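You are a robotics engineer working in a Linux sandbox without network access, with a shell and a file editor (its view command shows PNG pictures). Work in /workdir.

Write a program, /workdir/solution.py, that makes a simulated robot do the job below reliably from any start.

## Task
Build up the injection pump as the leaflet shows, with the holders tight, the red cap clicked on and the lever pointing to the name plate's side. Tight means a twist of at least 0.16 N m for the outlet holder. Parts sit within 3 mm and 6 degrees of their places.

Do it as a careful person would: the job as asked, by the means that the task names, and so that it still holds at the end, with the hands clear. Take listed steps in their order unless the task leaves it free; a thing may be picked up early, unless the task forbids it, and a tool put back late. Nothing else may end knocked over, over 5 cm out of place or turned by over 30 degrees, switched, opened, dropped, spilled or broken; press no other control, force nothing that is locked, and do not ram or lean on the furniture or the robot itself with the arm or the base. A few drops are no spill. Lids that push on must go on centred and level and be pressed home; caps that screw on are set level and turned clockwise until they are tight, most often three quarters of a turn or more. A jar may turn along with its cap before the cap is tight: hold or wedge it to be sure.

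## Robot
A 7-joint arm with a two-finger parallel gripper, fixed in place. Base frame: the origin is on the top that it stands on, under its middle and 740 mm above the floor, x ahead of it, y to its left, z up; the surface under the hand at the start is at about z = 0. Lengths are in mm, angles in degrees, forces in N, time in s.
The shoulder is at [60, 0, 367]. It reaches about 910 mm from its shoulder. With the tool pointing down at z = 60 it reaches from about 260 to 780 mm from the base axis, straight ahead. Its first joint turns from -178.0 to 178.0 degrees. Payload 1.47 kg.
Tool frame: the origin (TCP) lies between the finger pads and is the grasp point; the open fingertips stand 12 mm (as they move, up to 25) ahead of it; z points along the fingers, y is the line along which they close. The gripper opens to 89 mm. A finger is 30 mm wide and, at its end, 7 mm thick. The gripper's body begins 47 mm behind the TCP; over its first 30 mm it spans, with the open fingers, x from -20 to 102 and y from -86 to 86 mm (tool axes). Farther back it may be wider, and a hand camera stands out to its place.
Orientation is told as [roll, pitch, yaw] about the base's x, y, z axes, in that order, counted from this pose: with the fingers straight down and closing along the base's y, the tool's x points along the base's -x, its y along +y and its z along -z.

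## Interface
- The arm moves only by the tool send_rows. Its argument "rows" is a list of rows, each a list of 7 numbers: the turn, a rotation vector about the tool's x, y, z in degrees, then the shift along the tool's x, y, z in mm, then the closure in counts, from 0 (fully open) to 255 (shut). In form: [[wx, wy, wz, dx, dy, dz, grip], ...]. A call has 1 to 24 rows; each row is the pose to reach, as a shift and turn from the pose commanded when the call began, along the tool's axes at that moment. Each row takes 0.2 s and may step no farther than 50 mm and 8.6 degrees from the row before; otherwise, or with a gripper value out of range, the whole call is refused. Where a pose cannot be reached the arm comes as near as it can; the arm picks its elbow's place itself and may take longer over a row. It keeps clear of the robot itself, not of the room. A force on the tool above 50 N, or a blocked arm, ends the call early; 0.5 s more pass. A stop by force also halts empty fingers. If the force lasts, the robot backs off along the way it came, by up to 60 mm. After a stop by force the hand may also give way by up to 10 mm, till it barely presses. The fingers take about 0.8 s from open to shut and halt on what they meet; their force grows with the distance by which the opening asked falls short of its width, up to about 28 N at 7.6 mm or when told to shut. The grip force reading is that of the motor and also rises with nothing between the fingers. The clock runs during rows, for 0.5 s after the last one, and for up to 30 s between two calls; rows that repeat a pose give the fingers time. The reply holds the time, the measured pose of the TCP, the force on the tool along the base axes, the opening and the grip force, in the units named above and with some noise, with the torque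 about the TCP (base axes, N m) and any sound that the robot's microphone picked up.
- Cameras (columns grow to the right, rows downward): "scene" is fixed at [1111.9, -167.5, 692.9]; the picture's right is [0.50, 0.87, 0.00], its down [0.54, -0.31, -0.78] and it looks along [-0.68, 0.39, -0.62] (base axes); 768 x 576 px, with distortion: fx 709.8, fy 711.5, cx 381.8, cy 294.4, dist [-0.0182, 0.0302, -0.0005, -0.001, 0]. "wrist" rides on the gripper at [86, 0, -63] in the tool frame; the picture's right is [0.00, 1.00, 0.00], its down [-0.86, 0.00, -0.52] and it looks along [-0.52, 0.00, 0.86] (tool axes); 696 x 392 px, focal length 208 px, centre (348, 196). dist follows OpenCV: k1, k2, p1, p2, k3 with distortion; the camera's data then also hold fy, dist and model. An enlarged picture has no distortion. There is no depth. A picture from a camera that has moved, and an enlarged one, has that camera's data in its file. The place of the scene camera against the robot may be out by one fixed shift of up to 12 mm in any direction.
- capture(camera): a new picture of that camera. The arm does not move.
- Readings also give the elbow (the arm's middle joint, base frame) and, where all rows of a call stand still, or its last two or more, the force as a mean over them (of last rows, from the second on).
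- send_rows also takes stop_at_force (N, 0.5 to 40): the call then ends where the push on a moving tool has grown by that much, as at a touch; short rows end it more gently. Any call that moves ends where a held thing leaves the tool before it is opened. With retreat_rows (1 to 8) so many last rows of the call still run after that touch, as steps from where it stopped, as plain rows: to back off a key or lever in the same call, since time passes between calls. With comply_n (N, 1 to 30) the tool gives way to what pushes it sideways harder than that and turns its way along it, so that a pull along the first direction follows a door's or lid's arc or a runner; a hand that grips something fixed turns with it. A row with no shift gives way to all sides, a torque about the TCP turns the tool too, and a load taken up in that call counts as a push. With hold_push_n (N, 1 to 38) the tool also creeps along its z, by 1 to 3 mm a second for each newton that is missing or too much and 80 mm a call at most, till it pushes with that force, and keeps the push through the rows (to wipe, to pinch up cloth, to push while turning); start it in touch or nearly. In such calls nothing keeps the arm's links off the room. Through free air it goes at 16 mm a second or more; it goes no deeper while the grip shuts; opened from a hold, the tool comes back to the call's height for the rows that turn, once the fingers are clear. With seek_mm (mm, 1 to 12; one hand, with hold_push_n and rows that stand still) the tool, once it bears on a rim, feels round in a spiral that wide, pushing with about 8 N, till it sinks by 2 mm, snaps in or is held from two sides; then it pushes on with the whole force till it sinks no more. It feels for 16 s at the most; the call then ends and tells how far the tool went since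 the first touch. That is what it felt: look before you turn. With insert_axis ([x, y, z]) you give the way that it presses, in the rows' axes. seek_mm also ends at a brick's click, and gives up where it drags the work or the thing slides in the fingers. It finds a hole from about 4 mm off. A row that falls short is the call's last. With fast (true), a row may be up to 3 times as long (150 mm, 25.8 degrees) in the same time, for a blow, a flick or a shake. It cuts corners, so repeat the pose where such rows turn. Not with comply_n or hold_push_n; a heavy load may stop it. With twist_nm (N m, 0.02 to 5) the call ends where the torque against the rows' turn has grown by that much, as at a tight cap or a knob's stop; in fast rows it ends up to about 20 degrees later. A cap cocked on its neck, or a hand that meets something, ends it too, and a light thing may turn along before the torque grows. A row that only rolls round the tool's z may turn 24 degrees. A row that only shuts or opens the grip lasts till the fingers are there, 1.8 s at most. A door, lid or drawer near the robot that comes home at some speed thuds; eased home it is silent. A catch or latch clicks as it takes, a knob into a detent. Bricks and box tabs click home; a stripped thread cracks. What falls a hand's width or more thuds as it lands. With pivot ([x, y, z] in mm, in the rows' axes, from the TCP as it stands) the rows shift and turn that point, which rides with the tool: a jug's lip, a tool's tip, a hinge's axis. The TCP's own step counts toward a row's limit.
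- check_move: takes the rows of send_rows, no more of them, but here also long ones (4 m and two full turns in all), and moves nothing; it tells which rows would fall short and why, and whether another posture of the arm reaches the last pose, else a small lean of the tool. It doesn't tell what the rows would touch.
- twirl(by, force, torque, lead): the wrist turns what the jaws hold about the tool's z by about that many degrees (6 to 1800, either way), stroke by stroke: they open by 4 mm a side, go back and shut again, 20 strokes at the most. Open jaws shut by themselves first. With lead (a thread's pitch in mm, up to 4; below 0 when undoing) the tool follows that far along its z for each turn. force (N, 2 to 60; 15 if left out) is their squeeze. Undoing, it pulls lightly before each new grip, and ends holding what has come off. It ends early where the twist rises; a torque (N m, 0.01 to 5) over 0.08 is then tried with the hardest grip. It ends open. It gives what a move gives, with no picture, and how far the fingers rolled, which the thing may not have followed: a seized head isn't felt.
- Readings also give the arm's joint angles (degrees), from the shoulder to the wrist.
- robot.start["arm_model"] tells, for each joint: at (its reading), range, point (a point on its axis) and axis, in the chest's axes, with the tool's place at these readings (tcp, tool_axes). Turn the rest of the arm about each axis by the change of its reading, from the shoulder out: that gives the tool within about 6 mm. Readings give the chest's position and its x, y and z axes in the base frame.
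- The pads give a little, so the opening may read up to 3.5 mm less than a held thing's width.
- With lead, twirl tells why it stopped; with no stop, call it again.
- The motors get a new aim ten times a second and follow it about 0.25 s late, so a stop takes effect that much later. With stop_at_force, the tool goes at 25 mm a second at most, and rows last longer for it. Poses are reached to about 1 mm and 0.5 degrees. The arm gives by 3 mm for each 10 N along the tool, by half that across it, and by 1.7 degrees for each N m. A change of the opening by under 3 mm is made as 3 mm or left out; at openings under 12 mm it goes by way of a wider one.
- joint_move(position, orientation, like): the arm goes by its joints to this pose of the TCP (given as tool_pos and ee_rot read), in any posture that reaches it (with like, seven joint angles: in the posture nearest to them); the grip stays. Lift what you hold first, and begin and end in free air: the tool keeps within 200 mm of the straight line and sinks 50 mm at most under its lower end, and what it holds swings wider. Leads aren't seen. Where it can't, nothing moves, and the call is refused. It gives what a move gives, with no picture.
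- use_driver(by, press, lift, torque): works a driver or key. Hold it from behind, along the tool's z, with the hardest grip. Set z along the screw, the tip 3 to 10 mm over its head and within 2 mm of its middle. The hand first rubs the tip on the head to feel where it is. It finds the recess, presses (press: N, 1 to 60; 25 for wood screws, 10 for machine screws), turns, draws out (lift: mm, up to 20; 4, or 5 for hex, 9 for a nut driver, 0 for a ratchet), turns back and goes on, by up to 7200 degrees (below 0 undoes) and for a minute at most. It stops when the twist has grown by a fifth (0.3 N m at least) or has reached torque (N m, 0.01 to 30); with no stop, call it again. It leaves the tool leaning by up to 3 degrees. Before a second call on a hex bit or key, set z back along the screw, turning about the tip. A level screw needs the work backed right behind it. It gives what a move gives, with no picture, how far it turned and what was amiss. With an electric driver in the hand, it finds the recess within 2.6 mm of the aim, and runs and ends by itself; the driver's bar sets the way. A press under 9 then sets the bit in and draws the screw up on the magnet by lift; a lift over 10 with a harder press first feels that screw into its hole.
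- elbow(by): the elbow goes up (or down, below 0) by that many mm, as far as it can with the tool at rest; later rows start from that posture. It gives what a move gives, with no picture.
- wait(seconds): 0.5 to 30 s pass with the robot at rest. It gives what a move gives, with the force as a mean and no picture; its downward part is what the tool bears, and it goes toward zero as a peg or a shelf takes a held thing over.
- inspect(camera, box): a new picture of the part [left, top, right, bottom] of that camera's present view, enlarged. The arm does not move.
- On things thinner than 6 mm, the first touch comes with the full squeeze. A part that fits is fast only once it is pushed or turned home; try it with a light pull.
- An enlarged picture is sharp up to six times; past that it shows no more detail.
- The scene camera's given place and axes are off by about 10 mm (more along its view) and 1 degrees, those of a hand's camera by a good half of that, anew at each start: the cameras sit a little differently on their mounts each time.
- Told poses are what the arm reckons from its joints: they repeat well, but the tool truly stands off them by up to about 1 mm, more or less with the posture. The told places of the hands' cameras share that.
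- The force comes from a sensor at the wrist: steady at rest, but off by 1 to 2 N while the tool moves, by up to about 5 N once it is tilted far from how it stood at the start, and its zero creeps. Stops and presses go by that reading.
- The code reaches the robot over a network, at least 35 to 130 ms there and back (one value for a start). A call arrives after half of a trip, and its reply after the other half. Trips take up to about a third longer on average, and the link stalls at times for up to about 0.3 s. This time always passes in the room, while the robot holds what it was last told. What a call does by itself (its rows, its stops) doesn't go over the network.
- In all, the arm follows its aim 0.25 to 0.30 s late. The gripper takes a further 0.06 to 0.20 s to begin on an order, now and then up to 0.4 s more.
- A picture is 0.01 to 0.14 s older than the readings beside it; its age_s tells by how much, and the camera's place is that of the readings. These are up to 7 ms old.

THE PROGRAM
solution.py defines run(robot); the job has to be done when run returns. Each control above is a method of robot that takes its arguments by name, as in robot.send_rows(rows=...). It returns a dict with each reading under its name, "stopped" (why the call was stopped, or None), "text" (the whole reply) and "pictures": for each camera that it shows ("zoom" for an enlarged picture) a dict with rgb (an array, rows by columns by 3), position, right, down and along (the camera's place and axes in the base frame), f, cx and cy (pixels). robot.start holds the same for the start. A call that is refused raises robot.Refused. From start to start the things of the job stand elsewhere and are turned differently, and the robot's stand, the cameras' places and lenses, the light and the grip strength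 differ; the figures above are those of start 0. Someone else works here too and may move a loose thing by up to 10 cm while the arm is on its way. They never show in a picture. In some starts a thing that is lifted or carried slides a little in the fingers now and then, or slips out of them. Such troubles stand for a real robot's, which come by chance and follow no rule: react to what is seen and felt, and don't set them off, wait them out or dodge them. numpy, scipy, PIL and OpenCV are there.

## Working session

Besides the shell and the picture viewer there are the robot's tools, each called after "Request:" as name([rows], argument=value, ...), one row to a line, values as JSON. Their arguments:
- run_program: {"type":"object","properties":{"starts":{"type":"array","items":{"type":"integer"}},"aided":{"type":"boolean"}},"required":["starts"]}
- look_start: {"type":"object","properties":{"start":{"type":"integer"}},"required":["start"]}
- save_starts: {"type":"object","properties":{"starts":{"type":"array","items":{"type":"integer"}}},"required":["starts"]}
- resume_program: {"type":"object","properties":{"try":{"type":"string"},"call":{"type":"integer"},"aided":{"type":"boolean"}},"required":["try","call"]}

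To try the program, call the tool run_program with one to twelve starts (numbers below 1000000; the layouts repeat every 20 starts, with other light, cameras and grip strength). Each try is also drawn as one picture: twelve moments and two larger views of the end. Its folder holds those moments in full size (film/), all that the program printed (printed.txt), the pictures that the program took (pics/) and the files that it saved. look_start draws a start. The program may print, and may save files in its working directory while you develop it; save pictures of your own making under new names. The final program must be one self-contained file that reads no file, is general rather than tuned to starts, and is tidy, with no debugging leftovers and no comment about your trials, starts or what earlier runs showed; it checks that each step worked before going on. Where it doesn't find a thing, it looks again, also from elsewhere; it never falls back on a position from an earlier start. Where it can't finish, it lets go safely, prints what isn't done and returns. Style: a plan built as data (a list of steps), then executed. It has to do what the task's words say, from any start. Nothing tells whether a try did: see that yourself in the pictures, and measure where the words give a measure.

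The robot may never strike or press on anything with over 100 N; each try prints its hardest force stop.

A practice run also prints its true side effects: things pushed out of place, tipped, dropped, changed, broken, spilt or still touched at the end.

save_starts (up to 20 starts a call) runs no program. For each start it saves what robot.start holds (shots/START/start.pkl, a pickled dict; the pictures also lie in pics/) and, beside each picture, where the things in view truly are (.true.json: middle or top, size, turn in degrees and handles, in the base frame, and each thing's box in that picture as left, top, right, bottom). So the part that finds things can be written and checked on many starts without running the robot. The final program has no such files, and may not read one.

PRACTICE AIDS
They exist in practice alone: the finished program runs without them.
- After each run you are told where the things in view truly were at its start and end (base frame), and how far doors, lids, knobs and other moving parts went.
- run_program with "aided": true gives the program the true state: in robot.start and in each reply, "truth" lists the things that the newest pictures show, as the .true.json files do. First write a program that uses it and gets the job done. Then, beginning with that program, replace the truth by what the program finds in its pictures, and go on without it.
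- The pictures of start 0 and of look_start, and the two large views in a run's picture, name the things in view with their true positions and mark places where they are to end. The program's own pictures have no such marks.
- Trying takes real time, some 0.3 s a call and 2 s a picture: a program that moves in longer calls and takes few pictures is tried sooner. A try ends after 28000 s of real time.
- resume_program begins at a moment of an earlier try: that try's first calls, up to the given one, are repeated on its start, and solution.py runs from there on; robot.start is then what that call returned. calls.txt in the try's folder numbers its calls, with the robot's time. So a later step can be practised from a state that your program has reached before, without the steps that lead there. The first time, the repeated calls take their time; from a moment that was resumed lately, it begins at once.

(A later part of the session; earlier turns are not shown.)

```bash
cd /workdir; cat src/c_arm.py src/d_models.py src/e_camera.py src/f_plan.py
```

```text
# ---------------------------------------------------------- hand and arm

FULL_OPENING = 88.9
PAD_HALF_WIDTH, PAD_LENGTH = 15.0, 38.0
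EYE = (86, 0, -63)  # the wrist camera, in the tool's axes
STAND = Thing(Shape(Box((-150, 141), (-136, 225), (68, 103)), cylinder(112, 0, 70),
                    cylinder(66, 100, 430, (60, 0)), cylinder(45, 100, 900, (-115, 180))), np.eye(4))


def fingertip(opening):
    """How far the fingertips stand ahead of the TCP; they swing on a linkage."""
    return np.sqrt(55 ** 2 - (opening / 2 - 9) ** 2) - 29.7


@lru_cache(maxsize=None)
def fingers(opening):
    """The two fingers in the tool's axes, their ends first."""
    half, tip = opening / 2, fingertip(opening)
    finger = [(15, half, half + 7, tip - 41, tip), (11, half + 7, half + 14, tip - 44, tip - 8.5),
              (12, half + 4, half + 19, tip - 70, tip - 40), (12, half + 19, half + 31, tip - 70, tip - 47),
              (12, half + 31, half + 42, tip - 70, tip - 56), (12, 20, 54 + 0.42 * opening, -80, tip - 62)]
    return Shape(*(Box((-x, x), (side * inner, side * outer), (back, front))
                   for x, inner, outer, back, front in finger for side in (-1, 1)))


@lru_cache(maxsize=None)
def hand(opening):
    """The fingers with the gripper's body and its camera."""
    return Shape(*fingers(opening).pieces,
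                 Box((-22, 22), (-52, 52), (-77, -47)), Box((-38, 38), (-52, 52), (-150, -77)),
                 Box((-60, -30), (-19, 19), (-130, -88)), Box((72, 108), (-18, 18), (-100, -58)),
                 Box((30, 85), (-10, 10), (-145, -90)), Box((-40, 40), (-56, 56), (-180, -150)))


@lru_cache(maxsize=None)
def hand_points(opening):
    """Points on the hand, and the room that each needs; only the fingers' ends may come close."""
    pieces = hand(opening).pieces
    ends = np.vstack([piece.surface(5.5) for piece in pieces[:4]])
    rest = np.vstack([piece.surface(13) for piece in pieces[4:]])
    return np.vstack([ends, rest]), np.r_[np.zeros(len(ends)), np.full(len(rest), 2.5)]


def told_pose(reading):
    return shift(*reading["tool_pos"]) @ turn("xyz", reading["ee_rot"]) @ FINGERS_DOWN


class Kinematics:
    """The arm's joints, for many postures at once."""
    MARGINS = np.array([12, 10, 100, 8, 36, 25, 13])

    def __init__(self, start):
        model = start["arm_model"]
        chest = shift(*start["chest position"])
        chest[:3, :3] = np.transpose(start["chest axes"])
        self.home = np.array(model["at"], float)
        self.low, self.high = np.transpose(model["range"]) + np.array([self.MARGINS, -self.MARGINS])
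        self.points = carry(chest, np.array(model["point"], float))
        self.axes = unit(np.array(model["axis"]) @ chest[:3, :3].T)
        self.tool = told_pose(start)

    def forward(self, postures):
        """The tool's poses, and each joint's point and axis."""
        pose = np.tile(np.eye(4), (len(postures), 1, 1))
        points, axes = [], []
        for point, axis, change in zip(self.points, self.axes, np.radians(postures - self.home).T):
            points.append(pose[:, :3] @ np.r_[point, 1])
            axes.append(pose[:, :3, :3] @ axis)
            cross = np.zeros((4, 4))
            cross[:3] = np.c_[np.cross(np.eye(3), axis), np.cross(point, axis)]
            change = change[:, None, None]
            pose = pose @ (np.eye(4) + np.sin(change) * cross + (1 - np.cos(change)) * (cross @ cross))
        return pose @ self.tool, np.stack(points, 1), np.stack(axes, 1)

    def solve(self, poses, postures, rounds=30):
        """From given postures to ones that reach the poses, elbow up; also tells which are usable."""
        postures = np.array(postures, float)
        for round_ in range(rounds):
            tool, points, axes = self.forward(postures)
            spin = Rotation.from_matrix(poses[:, :3, :3] @ tool[:, :3, :3].swapaxes(1, 2)).as_rotvec()
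            error = np.c_[(poses[:, :3, 3] - tool[:, :3, 3]) / 300, spin]
            jacobian = np.concatenate([np.cross(axes, tool[:, None, :3, 3] - points) / 300, axes], 2)
            wish = np.zeros_like(postures)
            if round_ < rounds - 5:
                wish[:, 2] = -0.15 * postures[:, 2]
                wish = np.radians(wish + 1.5 * (np.clip(postures, self.low + 14, self.high - 14) - postures))
            rest = error - np.einsum("nj,njk->nk", wish, jacobian)
            damped = jacobian.swapaxes(1, 2) @ jacobian + 2e-3 * np.eye(6)
            step = np.degrees(wish + (jacobian @ np.linalg.solve(damped, rest[..., None]))[..., 0])
            postures += step / np.maximum(1, abs(step).max(1, keepdims=True) / 25)
        return postures, (self.play(postures) > 0) & (norm(error, axis=1) < 1e-3)

    def play(self, postures):
        """For each posture, how near a joint comes to the end of its range."""
        return np.minimum(postures - self.low, self.high - postures).min(1)

    def seeds(self, poses):
        """For each pose, postures to start solving from: the arm toward it, the wrist wound every way."""
        wrist = poses[:, :3] @ (0, 0, -240, 1) - self.points[0]
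        wrists = grid([-80, 0, 80], [-120, 0, 120])
        seeds = np.tile([0.0, 15, 0, 110, 0, 55, 0], (len(poses), len(wrists), 1))
        seeds[..., 0] = heading(wrist)[:, None]
        seeds[..., [4, 6]] = wrists
        return seeds

    def balls(self, postures):
        """The tool's poses, and centres of balls that fill the forearm and the wrist."""
        tool, points, axes = self.forward(postures)
        forearm = [points[:, 5] - back * axes[:, 4] for back in range(0, 350, 40)]
        motor = [points[:, 5] + side * axes[:, 5] for side in (-40, 40)]
        flange = [points[:, 6] - back * axes[:, 6] for back in (30, 65, 100)]
        return tool, np.stack(forearm + motor + flange, 1)


class Arm:
    """The robot's controls, with moves planned round the things in the room."""
    LINK_RADIUS = 55.0
    WIDE_GAP, NARROW_GAP = 14.0, 4.0

    def __init__(self, robot, obstacles):
        self.robot, self.obstacles = robot, obstacles
        self.reading = robot.start
        self.kinematics = Kinematics(robot.start)
        self.opening = FULL_OPENING
        self.held = None
        self.at_rest = True

    @property
    def pose(self):
        return told_pose(self.reading)

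    @property
    def posture(self):
        return np.array(self.reading["joint angles"], float)

    @property
    def width(self):
        return round(self.reading["grip_width"])

    @property
    def downward(self):
        """Straight down, in the tool's axes."""
        return (-UP @ self.pose[:3, :3]).tolist()

    def call(self, control, **arguments):
        self.reading = getattr(self.robot, control)(**arguments)
        self.at_rest = control == "wait"
        return self.reading

    def rest(self):
        if not self.at_rest:
            self.call("wait", seconds=0.5)

    def send(self, steps, **options):
        closure = float(np.clip(255 * (1 - self.opening / FULL_OPENING), 0, 255))
        return self.call("send_rows", rows=[[*map(float, np.roll(step, 3)), closure] for step in steps], **options)

    def grip(self, opening):
        self.opening = opening
        return self.send([np.zeros(6)] * 2)["grip_width"]

    def line(self, target, stride=20.0, **options):
        """Moves straight to a pose; tells whether a force or a limit cut the move short."""
        way = between(self.pose, target)
        count = int(np.clip(np.ceil(max(norm(way[:3]) / stride, norm(way[3:]) / 5)), 1, 23))
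        steps = [way * min(1, (number + 1) / count) for number in range(count + 1)]
        return bool(self.send(steps, **options)["stopped"])

    def trim(self, target):
        """Takes out what is left of the way to a pose, unless the tool touches something."""
        free = np.array(self.reading["contact_force"])
        for _ in range(3):
            way = between(self.pose, target)
            if norm(way[:3]) < 0.55 and norm(way[3:]) < 0.4 or norm(self.reading["contact_force"] - free) > 2.5:
                break
            self.line(target)

    def room(self, tools, opening, obstacles):
        """For each pose of the tool, the gap between the hand and the obstacles."""
        points, needs = hand_points(opening)
        return np.concatenate([(distance(obstacles, carry(tools[first:first + 100], points)) - needs).min(1)
                               for first in range(0, len(tools), 100)])

    def link_room(self, postures):
        """For each posture, the gap between the arm's links and the room."""
        balls = self.kinematics.balls(postures)[1]
        gaps = distance(self.obstacles(), balls, self.LINK_RADIUS + Shape.FAR)
        return np.minimum(gaps, balls[..., 2]).min(1) - self.LINK_RADIUS

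    def body_room(self, postures):
        """For each posture, the gap that the arm, the hand and its load keep from the room."""
        tools = self.kinematics.forward(postures)[0]
        points, needs = hand_points(self.width)
        if self.held:
            load = carry(self.held.pose, self.held.shape.surface())
            points, needs = np.vstack([points, load]), np.r_[needs, np.zeros(len(load))]
        points = carry(tools, points)
        gaps = np.minimum(distance(self.obstacles(), points), points[..., 2]) - needs
        return np.minimum(gaps.min(1), self.link_room(postures))

    def postures_for(self, poses, then=(), spare=1.0):
        """For each pose the best posture and its cost, infinite where there is none.

        From that posture the arm can go on through the poses listed in then. With spare, it keeps more room.
        """
        seeds = self.kinematics.seeds(poses)
        count = seeds.shape[1]
        postures, usable = self.kinematics.solve(np.repeat(poses, count, 0), seeds.reshape(-1, 7))
        onward = postures.copy()
        for later in (poses, *then):
            live = np.flatnonzero(usable)
            if len(live):
                reached, good = self.kinematics.solve(later[live // count], onward[live], 12)
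                usable[live] = (good & (abs(reached - onward[live]).max(1) < 45)
                                & (self.kinematics.play(reached) > 3 * spare) & (self.link_room(reached) > 4 + 7 * spare))
                onward[live] = reached
        cost = norm((postures - self.posture) * [2, 2, 2, 2, 1, 1, 0.5], axis=1) + abs(postures[:, 2])
        cost = np.where(usable, cost, np.inf).reshape(-1, count)
        return postures.reshape(-1, count, 7)[np.arange(len(poses)), cost.argmin(1)], cost.min(1)

    def raised(self, posture, rise):
        """A posture with the tool higher, and nearer to the base where it would be out of reach."""
        tool = self.kinematics.forward(posture[None])[0][0]
        inward = unit((self.kinematics.points[0] - tool[:3, 3]) * (1, 1, 0))
        poses = np.array([moved(tool, rise * (UP + share * inward)) for share in (0, 0.3, 0.8, -0.5)])
        postures, usable = self.kinematics.solve(poses, np.tile(posture, (len(poses), 1)), 15)
        return postures[usable][0] if usable.any() else posture

    def leg_room(self, start, end, ends):
        """The smallest gap on a leg; a route may leave and reach a tight spot without being faulted for it."""
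        postures = np.linspace(start, end, int(norm((end - start) * [12, 12, 8, 9, 5, 5, 3]) / 14) + 2)
        from_ends = norm(postures[:, None] - ends, axis=-1)
        allowance = np.maximum(self.WIDE_GAP + 1.5 - self.body_room(ends) - 2 * from_ends, 0).max(1)
        return (self.body_room(postures) + allowance).min()

    def routes(self, goal):
        """Lists of postures that lead to the goal, the more direct ones first."""
        start = self.posture
        yield [goal]
        for rise in (50, 110, 190, 290):
            above_start, above_goal = self.raised(start, rise), self.raised(goal, rise)
            yield [self.raised((start + goal) / 2, rise), goal]
            yield [above_start, goal]
            yield [above_goal, goal]
            yield [above_start, above_goal, goal]
            yield [above_start, self.raised((above_start + above_goal) / 2, rise), above_goal, goal]
        above_start, above_goal = self.raised(start, 110), self.raised(goal, 110)
        for stop in self.detours((start + goal) / 2):
            yield [above_start, stop, above_goal, goal]

    def detours(self, middle):
        """Postures scattered round a given one that leave plenty of room, the nearest first."""
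        offsets = np.random.default_rng(0).normal(0, 35, (400, 7))
        stops = middle + offsets[np.argsort(norm(offsets, axis=1))]
        stops = stops[self.kinematics.play(stops) > 0]
        return stops[self.body_room(stops) > 25][:40] if len(stops) else []

    def swing(self, start, end, target=None):
        """Goes by the joints; in halves where the tool would stray far from a straight line or the arm refuses."""
        tools = self.kinematics.forward(np.linspace(start, end, 9))[0]
        places, target = tools[:, :3, 3], tools[-1] if target is None else target
        strays = norm(places - np.linspace(places[0], places[-1], 9), axis=1).max() > 110
        if not (strays or places[:, 2].min() < places[[0, -1], 2].min() - 30 or abs(end - start).max() > 160):
            angles = Rotation.from_matrix((target @ FINGERS_DOWN)[:3, :3]).as_euler("xyz", degrees=True)
            try:
                self.call("joint_move", position=target[:3, 3].tolist(), orientation=angles.tolist(), like=end.tolist())
            except self.robot.Refused:
                note("refused", start.round(), end.round())  #DBG
                if abs(end - start).max() > 12:
                    return self.swing_in_halves(start, end, target)
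                self.line(target)
            if self.reading["stopped"]:
                raise Trouble(f"the arm was stopped on its way: {self.reading['stopped']}")
        else:
            self.swing_in_halves(start, end, target)

    def swing_in_halves(self, start, end, target):
        self.swing(start, (start + end) / 2)
        self.swing((start + end) / 2, end, target)

    def travel(self, target, posture):
        """Takes the tool through free air to a pose, in the given posture; tells whether there was a way."""
        ends = np.array([self.posture, posture])
        best, best_gap = None, self.NARROW_GAP
        for route in self.routes(posture):
            legs = list(zip([ends[0]] + route, route))
            gaps = list(takewhile(lambda gap: gap > best_gap + 1, (self.leg_room(*leg, ends) for leg in legs)))
            if len(gaps) == len(legs):
                best, best_gap = legs, min(gaps)
            if best_gap >= self.WIDE_GAP - 1:
                break
        if best is None:
            return False
        for start, end in best[:-1]:
            self.swing(start, end)
        self.swing(*best[-1], target)
        return norm(between(self.pose, target)) < 5

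    def climb(self, height):
        """Takes the tool up to a height, where it is much lower."""
        if self.pose[2, 3] < height - 50:
            posture = self.raised(self.posture, height - self.pose[2, 3])
            self.travel(self.kinematics.forward(posture[None])[0][0], posture)


# ------------------------------------------------- the pump and its bench
# Pump axes: the origin is on the bench under the middle port, x points to the
# governor's end, and the name plate is on the side of -y.

PORTS = [(-58, 0), (0, 0), (58, 0)]
NECK, SHAFT, DIPSTICK_HOLE = (128, 20), (128, -22), (-112, 0)
PUMP = Shape(
    Box((-130, 154), (-57, 57), (0, 6)), Box((-84, 92), (-35, 35), (6, 55)), Box((-87, 87), (-23, 23), (55, 94)),
    Box((-76, 76), (-28, -23), (60, 88)), Box((92, 150), (-41, 41), (6, 66)), Box((-132, -90), (-24, 24), (6, 66)),
    Box((-146, -132), (-24, 24), (10, 58)),
    *(cylinder(5.5, 6, 11, (x, y)) for x in (-120.5, 143.5) for y in (-47, 47)),
    *(Lathe([(0, 94), (13.5, 94), (13.5, 104.8), (12.3, 106), (9.25, 106), (8.25, 105), (0, 105)], port)
      for port in PORTS),
    Lathe([(0, 66), (14.5, 66), (14.5, 70.6), (10, 70.6), (10, 79.8), (8.8, 81), (6.4, 81), (0, 76)], NECK),
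    cylinder(9, 66, 71, SHAFT, exact=True), Box((124, 132), (-26, -18), (71, 85.7), exact=True),
    Lathe([(0, 65), (4.87, 66), (0, 66)], DIPSTICK_HOLE))
PUMP_MARKS = Shape(*(piece for piece in PUMP.pieces if piece.exact))
BENCH_TOP = Box((-240, 440), (-425, 330), (-30, 0))
NEIGHBOUR = Shape(Box((-460, -243), (-80, 30), (0, 8)), Box((-440, -252), (-72, 22), (0, 105)),
                  *(Box((-660, -220), (108 + 0.6 * z, 420), (z, z + 30)) for z in range(0, 270, 30)),
                  Box((-900, 900), (420, 900), (0, 900)))
SHEET = Shape(Box((-210, 210), (0, 297), (-1, 0), exact=True))
SHEET_AND_PROP = Shape(Box((-213, 213), (-1.5, 300), (-60, 2)), Box((-213, 213), (60, 200), (-170, -60)))
SHEET_LEAN = shift(z=11) @ turn("x", 59)


def ring_mark(radius, height, at):
    return Lathe([(0, height - 0.5), (radius, height), (0, height)], at)


BLOCK = Shape(Box((-75, 75), (-95, 95), (0, 46), exact=True), ring_mark(4, 46, (0, -75)),
              *(ring_mark(9, 46, (x, 75)) for x in (-50, 0, 50)))
WOOD = (0.25, -0.33)


# --------------------------------------------------------------- the parts
# Every part has its origin at its lower end and z upward, as it sits in the pump.

@dataclass(eq=False)
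class Band:
    """A place to grip: the pads close along the frame's y and touch along its z, over the span."""
    width: float
    span: tuple
    frame: np.ndarray = field(default_factory=shift)
    spins: range = range(1)
    tilts: range = range(-180, 180, 15)


@dataclass(eq=False)
class Kind:
    name: str
    shape: Shape
    tint: tuple          # log(red / green) and log(blue / green), less those of the bench
    rests: list          # tilt and origin's height of each way in which it lies or stands
    bands: list
    drop: float          # from this high above its seat it is guided home
    entry: float         # this high above its seat it first meets the pump
    round: bool = True
    heavy: bool = False
    coiled: bool = False  # its outline does not show how it leans
    accent: object = None  # a small piece whose colour gives the part away

    @property
    def turns(self):
        """The turns about its own axis that leave it looking the same."""
        return np.array([turn("z", spin) for spin in range(0, 360 if self.round else 1, 15)])


def end_to_end(length, lean):
    """The grip on both ends of a part that lies with its top this many degrees below the level."""
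    return Band(length + 0.4, (-2, 2), shift(z=length / 2) @ turn("x", 90 + lean), range(0, 360, 180), range(-60, 61, 10))


ELEMENT = Kind(
    "pumping element",
    Shape(Lathe([(0, 0), (4, 0), (4, 11), (8, 11), (8, 37.5), (11.5, 37.5), (11.5, 51.4), (10.9, 52), (5.75, 52),
                 (4.75, 51), (4.75, 41), (0, 41)])),
    (0, 0), [(0, 0), (180, 52), (82, 5.8)], [Band(23, (37.5, 51.4)), Band(16, (11, 37.5))], drop=15, entry=38)
COPPER_RING = Kind("sealing ring", Shape(Lathe([(11.5, 9.8), (11.5, 11.2)])), (0.6, -0.43), [], [], drop=0, entry=0)
VALVE = Kind(
    "delivery valve",
    Shape(Lathe([(0, 0), (4.4, 0), (4.4, 9), (11.5, 9), (11.5, 12), (11.5, 20.4), (10.9, 21), (4.7, 21), (4.7, 30.5),
                 (3.2, 32), (0, 32)])),
    (0, 0), [(90, 11.5), (50, 3.4), (131, 23.5)], [Band(23, (9, 20.4))], drop=4, entry=9, accent=COPPER_RING)
SPRING = Kind(
    "delivery spring", Shape(Lathe([(5.2, 0.7), (7.7, 0.7), (7.7, 21.5), (5.2, 21.5), (5.2, 0.7)])),
    (-0.35, 0.4), [(0, 0), (90, 7.8)], [Band(15.6, (0, 21))], drop=4, entry=11, coiled=True)
HOLDER = Kind(
    "outlet holder",
    Shape(Lathe([(0, 30), (13.85, 30), (13.85, 1), (14.85, 0), (16.8, 0), (16.8, 39), (14.8, 41), (0, 41)]),
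          cylinder(15.3, 41, 68), Lathe([(0, 68), (6.9, 68), (6.9, 77), (5.5, 80), (0, 80)])),
    (0.1, -0.42), [(96.6, 21), (90, 16.8), (0, 0)], [Band(33.6, (0, 39)), end_to_end(80, 6.6)],
    drop=0, entry=54, heavy=True)
CAP = Kind(
    "red cap", Shape(Lathe([(0, 15), (10, 15), (10, 0), (14.5, 0), (14.5, 17), (12.5, 19), (0, 19)])),
    (0.7, 0), [(0, 0), (180, 19), (90, 14.5)], [Band(29, (0, 17))], drop=2, entry=11)
LEVER = Kind(
    "lever",
    Shape(Lathe([(0, 0.3), (11, 0.3), (11, 12.9), (10.4, 13.5), (0, 13.5)]),
          Box((-4.8, 4.8), (-4.8, 4.8), (13.4, 13.5), exact=True),
          Box((9, 44.8), (-5, 5), (1, 6), exact=True), Box((9, 43.8), (-4, 4), (0, 7), exact=True),
          cylinder(3, 7, 12, (40, 0)), Lathe([(0, 12.15), (4.8, 12.45), (3, 16), (0, 16)], (40, 0))),
    (0, 0), [(0, 0), (176, 14.2)],
    [Band(22, (0, 13), spins=range(0, 360, 30), tilts=range(-45, 46, 15)),
     Band(10, (-14, 14), shift(28, 0, 3.5) @ turn("y", 90), range(0, 360, 180))], drop=6, entry=16, round=False)
DIPSTICK = Kind(
    "dipstick",
    Shape(Lathe([(0, 0), (1.8, 0), (3, 1.2), (0, 1.2)]), cylinder(3, 1.2, 38),
          Lathe([(0, 38), (8, 38), (8, 41), (6.5, 41), (6.5, 62), (4.5, 64), (0, 64)])),
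    (0.2, -1.15), [(93.7, 10.2), (0, 8), (180, 64)],
    [Band(13, (43, 62)), Band(6, (2, 36)), end_to_end(64, 3.7)], drop=18, entry=38)
KINDS = [ELEMENT, VALVE, SPRING, HOLDER, CAP, LEVER, DIPSTICK]
STATIONS = [(kind, shift(x, y, z)) for kind, y, z in ((VALVE, 25, 37), (SPRING, -25, 46)) for x in (-50, 0, 50)]
# ------------------------------------------------------- the wrist camera

def camera_pose(picture):
    pose = shift(*picture["position"])
    pose[:3, :3] = np.transpose([picture["right"], picture["down"], picture["along"]])
    return pose


class Camera:
    """Takes the wrist camera to where it sees a place well, and takes enlarged pictures."""
    AIM = 14.0  # from the tool's axis to the middle of the view that the fingers leave free

    def __init__(self, arm):
        self.arm = arm
        self.whole = View(arm.reading["pictures"]["wrist"], camera_pose(arm.reading["pictures"]["wrist"]))
        self.mount = self.told_mount = inv(arm.pose) @ self.whole.pose
        self.gains = np.ones(3)

    def picture(self, point, radius):
        """An enlarged picture of what lies within a radius of the point."""
        self.arm.rest()
        whole, pose = self.whole, self.arm.pose @ self.mount
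        ball = point + radius * unit(grid(*[(-1, 0, 1)] * 3))
        pixels = np.clip(whole.project(carry(whole.pose @ inv(pose), ball)), 0, whole.size)
        half = np.clip((np.ptp(pixels, axis=0) / whole.size).max(), 1 / 6, 1) * whole.size / 2
        centre = np.clip((pixels.min(0) + pixels.max(0)) / 2, half, whole.size - half)
        box = np.r_[centre - half, centre + half].tolist()
        return View(self.arm.robot.inspect(camera="wrist", box=box)["pictures"]["zoom"], pose, self.gains)

    def balance(self, points):
        """Takes out the colour cast, given a table of points that are mostly on something grey."""
        view = self.picture(points.mean((0, 1)), 120)
        grey = np.median(view.colours(points)[view.shows(points)], 0) / self.gains
        self.gains = grey.mean() / grey

    def viewpoints(self, point, away, slant):
        """Poses of the tool from which the camera sees the point at this slant and distance."""
        back = shift(z=away) @ turn("y", self.AIM) @ FINGERS_DOWN @ shift(*-self.mount[:3, 3])
        return np.array([shift(*point) @ turn("ZYZ", (bearing, slant, spin)) @ back
                         for bearing in (range(0, 360, 45) if slant else [0]) for spin in range(0, 360, 45)])

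    def face(self, point, away, covers=(), unlike=(), slants=(0, 17, 34, 48), side=np.zeros(3)):
        """Goes where nothing covers the point, and tells whether it could.

        It prefers to look from the given side, with the tool turned far from its poses in unlike.
        """
        for slant in slants:
            tools = self.viewpoints(point, away, slant)
            tools = tools[self.arm.room(tools, self.arm.width, self.arm.obstacles()) > 20]
            around = point + 12 * grid((-1, 1), (-1, 1), [0])
            tools = tools[[not hidden(around, eye, covers, 0.8 * away).any() for eye in (tools @ self.mount)[:, :3, 3]]]
            if not len(tools):
                continue
            postures, costs = self.arm.postures_for(tools)
            costs -= [6 * min((norm(between(other, tool)[3:]) for other in unlike), default=0) for tool in tools]
            costs -= 3 * ((tools @ self.mount)[:, :3, 3] - point) @ side
            for best in np.argsort(costs)[:3]:
                if np.isfinite(costs[best]) and self.arm.travel(tools[best], postures[best]):
                    return True
        return False

    def calibrate(self, tools, seen):
        """Finds the true mount from poses of the tool and the pump's poses before the camera there.

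        Gives the pump's pose and how well the sights agree on it.
        """
        marks = np.array([(*DIPSTICK_HOLE, 66), (*PORTS[0], 106), (*PORTS[2], 106), (*NECK, 81), (*SHAFT, 85)], float)
        first = tools[0] @ self.mount @ seen[0]
        level = shift(*first[:2, 3]) @ turn("z", heading(first[:, 0]))
        leeway = np.r_[10, 10, 15, 1, 1, 1, 50, 50, 0.7, 0.1, 0.1, 10]

        def misfit(change):
            errors = carry(np.array(tools) @ self.told_mount @ twist(change[:6]) @ seen - level @ twist(change[6:]), marks)
            return np.r_[errors.ravel(), change / leeway]

        fit = least_squares(misfit, np.zeros(12), loss="soft_l1")
        self.mount = self.told_mount @ twist(fit.x[:6])
        return level @ twist(fit.x[6:]), np.sqrt(np.mean(fit.fun[:-12] ** 2))


def green_spots(scene):
    """Places where the scene camera sees green standing out, the likeliest first."""
    ticks = np.arange(-800, 801, 4.0)
    places = grid(ticks, ticks, [55]).reshape(len(ticks), -1, 3)
    plan = scene.colours(places)
    red, green, blue = np.moveaxis(np.log((plan + 8) / (cv2.medianBlur(plan.astype(np.uint8), 75) + 8.0)), -1, 0)
    off_axis = norm(places - scene.onto(scene.centre, places[0, 0]), axis=-1)
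    weight = np.clip((np.minimum(green - red, green - blue) - 0.04) / 0.1, 0, 1) * (green < 0) * scene.shows(places)
    weight *= np.exp(-(off_axis / 600) ** 2) * (abs(norm(places, axis=-1) - 500) < 300)
    for _ in range(3):
        spot = places[np.unravel_index(cv2.GaussianBlur(weight, (0, 0), 15).argmax(), weight.shape)]
        for _ in range(3):
            near = norm(places - spot, axis=-1) < 170
            spot = np.average(places[near], 0, weight[near] + 1e-9)
        weight[near] = 0
        yield spot




# ------------------------------------------------------------------ the job

@dataclass(eq=False)
class Step:
    """One part to fit. Its seat is in the pump's axes; finish tells what is done to it there."""
    name: str
    kind: Kind
    seat: np.ndarray
    finish: str = "nothing"


PLAN = [Step(f"{kind.name} {number}", kind, shift(*port, height), finish)
        for kind, height, finish in ((ELEMENT, 68.7, "nothing"), (VALVE, 111.7, "nothing"), (SPRING, 132.7, "nothing"),
                                     (HOLDER, 100, "tighten"))
        for number, port in enumerate(PORTS, 1)]
PLAN += [Step("lever", LEVER, shift(*SHAFT, 71) @ turn("z", -90)),
         Step("red cap", CAP, shift(*NECK, 70.6), "press"),
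         Step("dipstick", DIPSTICK, shift(*DIPSTICK_HOLE, 28))]
```

```bash
cd /workdir; cat src/g_bench.py
```

```text
# --------------------------------------------- what is where on the bench

UNKNOWN_ROOM = Thing(Shape(Box((-1500, 1500), (-1500, 1500), (-500, 270))), np.eye(4))
SURVEY_ROUNDS = [  # places in the pump's axes, and the slants to see them from
    (grid([-170, 15, 200, 385], [-270, -80, 110], [20])[[0, 1, 2, 5, 4, 3, 6, 7, 8, 11, 10, 9]], (0, 17, 34)),
    (grid([-150, -40, 110, 290, 400], [-350, -180, 0, 120, 250], [20]), (25, 34, 0))]


def spun(shape, pose, degrees):
    return about_middle(shape, pose, [turn("z", value) for value in degrees])


class Bench:
    """Finds the things on the bench and keeps track of them."""

    def __init__(self, robot):
        self.arm = Arm(robot, self.obstacles)
        self.camera = Camera(self.arm)
        self.scenery = [UNKNOWN_ROOM]
        self.pump = self.block = self.leaflet = None
        self.loose, self.fitted = [], {}
        self.marks = []  # size and place of what showed on the bench and fitted no part

    def obstacles(self, but=None):
        things = [STAND, *self.scenery, self.pump, self.block, self.leaflet, *self.loose, *self.fitted.values()]
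        return [thing for thing in things if thing and thing is not but]

    def covers(self, but=None):
        """What may stand in front of a thing in a picture."""
        carried = [Thing(fingers(self.arm.width), np.eye(4)), self.arm.held]
        return ([thing for thing in self.obstacles(but) if thing is not UNKNOWN_ROOM]
                + [replace(thing, pose=self.arm.pose @ thing.pose) for thing in carried if thing and thing is not but])

    def at(self, *place):
        """A point given in the pump's axes."""
        return self.pump.pose[:3] @ (*place, 1)

    def spot_pump(self):
        """The pump's rough pose."""
        picture = self.arm.robot.capture(camera="scene")["pictures"]["scene"]
        for spot in green_spots(View(picture, camera_pose(picture))):
            if not self.camera.face(spot, 340):
                continue
            view, pose = self.camera.picture(spot, 260), shift(*spot[:2])
            for spins, reach in ((range(0, 360, 5), 110), (range(-9, 10, 3), 30), (range(-4, 5, 2), 12)):
                score, pose = search(view, PUMP, spun(PUMP, pose, spins), reach, 3.0)
            if score > 0.35:
                return pose
        raise Trouble("the pump is nowhere to be seen")

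    def sight_pump(self, pose, rough):
        """The share of the pump's edges that were found from here, and its pose as it appears."""
        if rough:
            view = self.camera.picture(Thing(PUMP, pose).middle, 170)
            _, pose = search(view, PUMP, [pose], 40, 2.5)
            ray = unit(view.eye - Thing(PUMP_MARKS, pose).middle)
            guesses = [search(view, PUMP_MARKS, spun(PUMP, moved(pose, step * ray), range(-3, 4)), 8, 1.0)[1]
                       for step in range(-28, 29, 4)]
            _, pose = best_of(refine([view], PUMP, guess, (5, 5, 5, 0.4, 0.4, 1), reaches=(3, 2.5, 2, 1.5))
                              for guess in guesses)
        places = carry(pose, np.array([(-85, 0, 88), (29, 0, 102), (128, 0, 78)], float))
        views = [self.camera.picture(place, 44) for place in places]
        guesses = [search(views[1], PUMP_MARKS, [moved(pose, rise * UP)], 4, 0.5)[1] for rise in (-3, 0, 3)]
        return best_of(refine(views, PUMP, guess, (3, 3, 5, 1, 1, 1)) for guess in guesses + [pose])

    def find_pump(self):
        """Finds the pump, and from several views of it also how the wrist camera sits on its mount."""
        pose, sights, tried = self.spot_pump(), [], []
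        for slant in (0, 0, 30, 30, 30, 0, 15, 30, 15, 0):
            if not self.camera.face(pose[:3] @ (8, 0, 85, 1), 300 + 2 * slant, unlike=tried, slants=(slant, 15)):
                continue
            tried.append(self.arm.pose)
            share, seen = self.sight_pump(pose, rough=len(sights) < 2)
            note("pump %.2f" % share)  #DBG
            if share > 0.6:
                sights.append((share, self.arm.pose, inv(self.arm.pose @ self.camera.mount) @ seen))
                pose, disagreement = self.camera.calibrate(*list(zip(*sights))[1:])
                if disagreement > 0.45:
                    sights.pop(np.argmin([sight[0] for sight in sights]))
                elif len(sights) == 5:
                    self.pump = Thing(PUMP, pose)
                    return
        raise Trouble("the pump could not be measured")

    def find_leaflet(self):
        for away in (520, 450, 600):
            middle = self.at(30, 230, 135)
            if not self.camera.face(middle, away, slants=(38, 25), side=-self.pump.pose[:3, 1]):
                continue
            view = self.camera.picture(middle, 0.63 * away)
            feet = [self.pump.pose @ shift(x, y) @ SHEET_LEAN for x, y in grid(range(-50, 111, 40), range(90, 211, 30))]
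            _, pose = best_of(search(view, SHEET, spun(SHEET, foot, range(-14, 15, 2)), 25, 4.0) for foot in feet)
            score, pose = search(view, SHEET, spun(SHEET, pose, range(-2, 3)), 12, 3.0)
            note("leaflet %.2f" % score)  #DBG
            if score > 0.7:
                self.leaflet = Thing(SHEET_AND_PROP, pose)
                return
        raise Trouble("the leaflet is nowhere to be seen")

    def find_block(self):
        """Finds the block and the valves and springs that still stand on it."""
        for x, y in ((300, -25), (300, -170), (330, 110), (120, -200)):
            pose = self.pump.pose @ shift(x, y)
            if not self.camera.face(pose[:3, 3], 420, [STAND]):
                continue
            view = self.camera.picture(pose[:3, 3], 230)
            for spins, reach in ((range(0, 360, 4), 140), ((-3, -1.5, 0, 1.5, 3, 177, 178.5, 180, 181.5, 183), 15)):
                score, pose = search(view, BLOCK, spun(BLOCK, pose, spins), reach, 2.0, WOOD)
            view = self.camera.picture(Thing(BLOCK, pose).middle, 125)
            share, pose = refine([view], BLOCK, pose, (4, 4, 0.1, 0.05, 0.05, 2), reaches=(4, 2.5, 1.5, 1))
            note("block %.2f %.2f" % (score, share))  #DBG
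            if score > 0.7 and share > 0.5:
                self.block = Thing(BLOCK, pose)
                return self.take_stock(view)
        raise Trouble("the parts block is nowhere to be seen")

    def take_stock(self, view):
        """Adds the valves and springs that show in their places on the block."""
        for kind, place in STATIONS:
            part = Thing(kind.shape, self.block.pose @ place, kind)
            seen = evidence(view, part, self.covers())
            if seen.edges > 0.4 and seen.colour > 0.25 and all(norm(part.middle - other.middle) > 10 for other in self.loose):
                self.loose.append(part)

    def missing(self):
        """The kinds of which fewer parts are known than the plan needs."""
        known = [part.kind for part in (*self.loose, *self.fitted.values())]
        return [kind for kind in KINDS if known.count(kind) < sum(step.kind is kind for step in PLAN)]

    def guesses(self, view, pixel, kind, floor):
        """The poses in which a part at rest on a floor best explains the picture round a pixel, and their odds."""
        for number, (tilt, height) in enumerate(kind.rests):
            pose = shift(z=floor + height) @ turn("y", tilt)
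            middle = Thing(kind.shape, pose).middle
            pose = moved(pose, view.onto(pixel, middle) - middle)
            turns, radius, tinted = not (kind.round and tilt % 180 == 0), kind.shape.radius, kind.accent or kind
            coarse = 0.8 if kind.accent else 1.5
            for spins, reach, cell in ((np.arange(0, 360, 170 / radius), radius, coarse), (range(-6, 7, 2), 4, 0.8)):
                poses = spun(kind.shape, pose, spins if turns else [0])
                score, pose = search(view, kind.shape, poses, reach, cell, tinted.tint, tinted.shape)
                if score < 0.45:
                    break
            else:
                yield pose, 0.6 if number else 1.0

    def identify(self, view, point, floor=0.0, kinds=KINDS):
        """The part that best explains what shows at a point, if there is one."""
        best, best_weight, covers = None, 0, self.covers()
        near = view.colours((point + grid(np.arange(-20, 21), np.arange(-20, 21), [0]))[None])
        for kind in kinds:
            if (likeness(near, kind.tint) > 0.5).mean() < 0.02:
                continue
            for guess, odds in self.guesses(view, view.project(point), kind, floor):
                _, pose = refine([view], kind.shape, guess, (2, 2, 0.3, 0.5, 0.5, 4), covers, reaches=(2, 1.5, 1))
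                part = Thing(kind.shape, pose, kind)
                seen = evidence(view, part, covers)
                if kind.accent:
                    accent = evidence(view, Thing(kind.accent.shape, pose, kind.accent), covers + [part])
                    seen.edges += (accent.colour - 0.5) / 2
                body = carry(pose, kind.shape.surface()) + 2 * UP
                gaps = np.minimum(distance(self.covers(but=self.leaflet), body), distance([self.leaflet], body) + 6)
                clear = gaps.min() > -3 and np.mean(gaps < 1) < 0.15
                weight = odds * (seen.edges - 0.38) * seen.length * np.sqrt(seen.colour)
                LOG.append((point, part, seen, clear, weight))  #DBG
                if clear and seen.shown > 0.5 and seen.colour > 0.18 and weight > best_weight:
                    best, best_weight = part, weight
        return best

    def measure(self, part):
        """Corrects a loose part's pose from close by; tells whether it is still there."""
        view, covers = self.camera.picture(part.middle, part.shape.radius + 10), self.covers(but=part)
        changes = twist(grid(steps_to(4, 0.6), steps_to(4, 0.6), [0], [0], [0], steps_to(4, 2)))
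        guess = likeliest(view, part.shape, about_middle(part.shape, part.pose, changes), covers)
        share, pose = refine([view], part.shape, guess, (1, 1, 0.5, 0.5, 0.5, 2), covers)
        note("measure %.2f" % share, between(part.pose, pose))  #DBG
        if share > 0.45:
            part.pose = pose
        return share > 0.45

    def measure_load(self):
        """Corrects the pose of the held part, which may have slid or swung between the pads; tells if it was seen."""
        arm, shape, free = self.arm, self.arm.held.shape, 0.01 if self.arm.held.kind.coiled else 1
        view = self.camera.picture(carry(arm.pose, arm.held.middle[None])[0], shape.radius + 20)
        pads, covers = arm.pose @ shift(z=fingertip(arm.width) - 10), self.covers(but=arm.held)

        def fit(pose, slide, wobble, doubt):
            slides = steps_to(slide, 0.5 + slide / 36)
            changes = twist(grid(slides, [0], slides, [0], steps_to(wobble * free, 2.4), [0]))
            guess = likeliest(view, shape, about_middle(shape, pose, changes, pads), covers)
            share, pose = refine([view], shape, guess, (1.2, 0.4, 1.2, 0.5 * free, 2 * free, free), covers, pads)
            return share - doubt, pose

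        taken = arm.pose @ arm.held.pose
        share, pose = best_of([fit(taken, 0, 0, 0), fit(taken, 4, 5, 0.08)])
        if share < 0.66:
            swung = [fit(pads @ turn("y", swing) @ inv(pads) @ taken, 18, 3, 0) for swing in steps_to(84 * free, 7)]
            likely = [fit(guess, 4, 5, 0.16) for _, guess in sorted(swung, key=lambda each: -each[0])[:4]]
            share, pose = best_of([(share, pose), *likely])
        note("load", np.array([share, share]), between(taken, pose))  #DBG
        if share > 0.35:
            arm.held.pose = inv(arm.pose) @ pose
        return share > 0.35

    def pump_from_here(self, place):
        """The pump's pose as it is seen round a place on it, which takes out the arm's error in this posture."""
        parts = [Placed(piece, inv(self.pump.pose) @ part.pose) for part in self.fitted.values()
                 for piece in part.shape.pieces]
        others = [thing for thing in self.covers(but=self.pump) if thing not in self.fitted.values()]
        view = self.camera.picture(place, 70)
        share, pose = refine([view], Shape(*PUMP.pieces, *parts), self.pump.pose, (1, 1, 0.7, 0.05, 0.05, 0.1), others)
        note("pump %.2f" % share, between(self.pump.pose, pose))  #DBG
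        return pose if share > 0.4 else self.pump.pose

    def free_spots(self):
        """Places on the bench with room round them, those that are handy and far from its edge first."""
        places = grid(range(-160, 361, 20), range(-340, 61, 20), [0])
        to_edge = np.minimum(places - BENCH_TOP.low, BENCH_TOP.high - places)[:, :2].min(1)
        spots = carry(self.pump.pose, places)
        room = distance(self.obstacles(), spots + 5 * UP, far=130)
        costs = np.where(room > 65, abs(norm(spots[:, :2], axis=1) - 480) / 3 - room - np.minimum(to_edge, 200) / 2, np.inf)
        while np.isfinite(costs.min()):
            spot = spots[costs.argmin()]
            costs[norm(spots - spot, axis=1) < 120] = np.inf
            yield spot

    def forget_gone(self, view, parts):
        for part in parts:
            covers = self.covers(but=part)
            _, pose = refine([view], part.shape, part.pose, (1, 1, 0.5, 0.5, 0.5, 2), covers, reaches=(2, 1.5, 1))
            seen = evidence(view, replace(part, pose=pose), covers)
            if seen.shown > 0.6 and (seen.edges < 0.25 or seen.colour < 0.05):
                self.loose.remove(part)

    def scan(self, view, spot, radius, on_block=False):
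        """Adds the parts that show round a spot, on the bench or on the block."""
        floor, ticks = BLOCK.high[2] if on_block else 0, np.arange(-radius, radius, 0.8)
        places = (spot * (1, 1, 0) + grid(ticks, ticks, [floor + 10])).reshape(len(ticks), -1, 3)
        plan, below = view.colours(places), view.onto(view.project(places), floor * UP)
        if on_block:
            unexplained = (likeness(plan, WOOD) < 0.3) & (distance([self.block], below - 15 * UP) < -2)
        else:
            unexplained = norm(edge_directions(plan - cv2.GaussianBlur(plan, (0, 0), 3)), axis=-1) > 0.6
            unexplained &= BENCH_TOP.distance(carry(inv(self.pump.pose), below) - 15 * UP) < -4
        unexplained &= view.shows(places, border=14)
        explained = self.covers(but=self.block if on_block else None)
        for _ in range(12):
            unexplained &= cv2.dilate(view.colours(places, view.silhouettes(explained)), np.ones((11, 11))) == 0
            _, amount, _, (column, row) = cv2.minMaxLoc(cv2.GaussianBlur(unexplained.astype(np.float32), (0, 0), 10))
            if amount < 0.05:
                break
            part = self.identify(view, places[row, column], floor, self.missing() if on_block else KINDS)
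            explained = [part] if part else []
            self.loose += explained
            self.marks += [] if part or on_block else [(amount, places[row, column])]
            unexplained &= norm(places - places[row, column], axis=-1) > 16

    def look_around(self, spot, radius=135, slants=(0, 17, 34)):
        """Brings the list of loose parts up to date round a spot."""
        while distance([STAND], spot * (1, 1, 0) + 85 * UP) < 25:
            spot = spot + 10 * unit(self.pump.pose[:3, 3] - spot) * (1, 1, 0)
        if self.camera.face(spot, 420, [STAND], slants=slants):
            view = self.camera.picture(spot, radius)
            self.forget_gone(view, [part for part in self.loose if norm((part.middle - spot)[:2]) < radius])
            self.scan(view, spot, radius)
            if VALVE in self.missing() or SPRING in self.missing():
                self.take_stock(view)

    def look_at_block(self):
        if self.camera.face(self.block.middle, 380, [STAND]):
            view = self.camera.picture(self.block.middle, 125)
            self.take_stock(view)
            self.scan(view, self.block.middle, 125, on_block=True)

    def examine(self, part):
        """Looks at a part from close by, to be sure of what it is and how it lies."""
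        floor = BLOCK.high[2] if part.middle[2] > BLOCK.high[2] else 0
        if self.camera.face(part.middle, 250, self.obstacles(but=part), slants=(30, 45, 17, 0)):
            self.loose.remove(part)
            found = self.identify(self.camera.picture(part.middle, 70), part.middle, floor)
            note("examine", part.kind.name, part.middle.round(), "%.0f" % angle(part.pose[:3, 2], UP), "->", found and (found.kind.name, "%.0f" % angle(found.pose[:3, 2], UP), (found.middle - part.middle).round(1)))  #DBG
            self.loose += [found] if found else []

    def examine_new(self, known):
        """Examines the parts that are not among the known ones, unless they stand in their places on the block."""
        places = np.array([(self.block.pose @ place)[:3, 3] for _, place in STATIONS])
        for part in self.loose[::-1]:
            if part not in known and norm(places - part.pose[:3, 3], axis=1).min() > 2:
                self.examine(part)
        self.examine_marks()

    def examine_marks(self):
        """While parts are missing, looks from close by at the largest marks that fitted no part."""
        places, self.marks = [place for _, place in sorted(self.marks, key=lambda mark: -mark[0])], []
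        for _ in range(8):
            places = [place for place in places if distance(self.loose, place) > 8]
            if not places or not self.missing():
                break
            spot, places = places[0], [place for place in places if norm(place - places[0]) > 25]
            if self.camera.face(spot, 240, self.obstacles(), slants=(17, 0, 30, 45)):
                found = self.identify(self.camera.picture(spot, 70), spot, kinds=self.missing())
                note("mark", spot.round(), found and (found.kind.name, found.middle.round()))  #DBG
                self.loose += [found] if found else []

    @contextmanager
    def from_high_up(self):
        """Keeps the arm above everything while it is not known where things are."""
        self.arm.climb(310)
        self.scenery.append(UNKNOWN_ROOM)
        try:
            yield
        finally:
            self.scenery.remove(UNKNOWN_ROOM)

    def survey(self):
        """Forgets the loose things and finds them anew; looks again from elsewhere while any is missing."""
        with self.from_high_up():
            self.loose, self.block = [], None
            self.find_leaflet()
            self.find_block()
        for again, (spots, slants) in enumerate(SURVEY_ROUNDS):
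            known = list(self.loose)
            with self.from_high_up():
                if again:
                    self.look_at_block()
                for spot in carry(self.pump.pose, spots):
                    if self.missing() or not again:
                        self.look_around(spot, slants=slants)
            self.examine_new(known)
            if not self.missing():
                return

    def look_for_missing(self, spot):
        """Looks for missing parts, first round a spot and then everywhere."""
        known = list(self.loose)
        self.look_around(spot, radius=150)
        if self.missing() and norm(spot - self.block.middle) < 220:
            self.look_at_block()
        self.examine_new(known)
        if self.missing():
            self.survey()

    def explore(self):
        """Finds whatever has not been found yet."""
        if not self.pump:
            self.find_pump()
            self.camera.balance(carry(self.pump.pose, grid(range(-100, 150, 5), range(-170, -65, 5), [0]))[None])
            self.scenery = [Thing(NEIGHBOUR, self.pump.pose)]
        self.survey()
```

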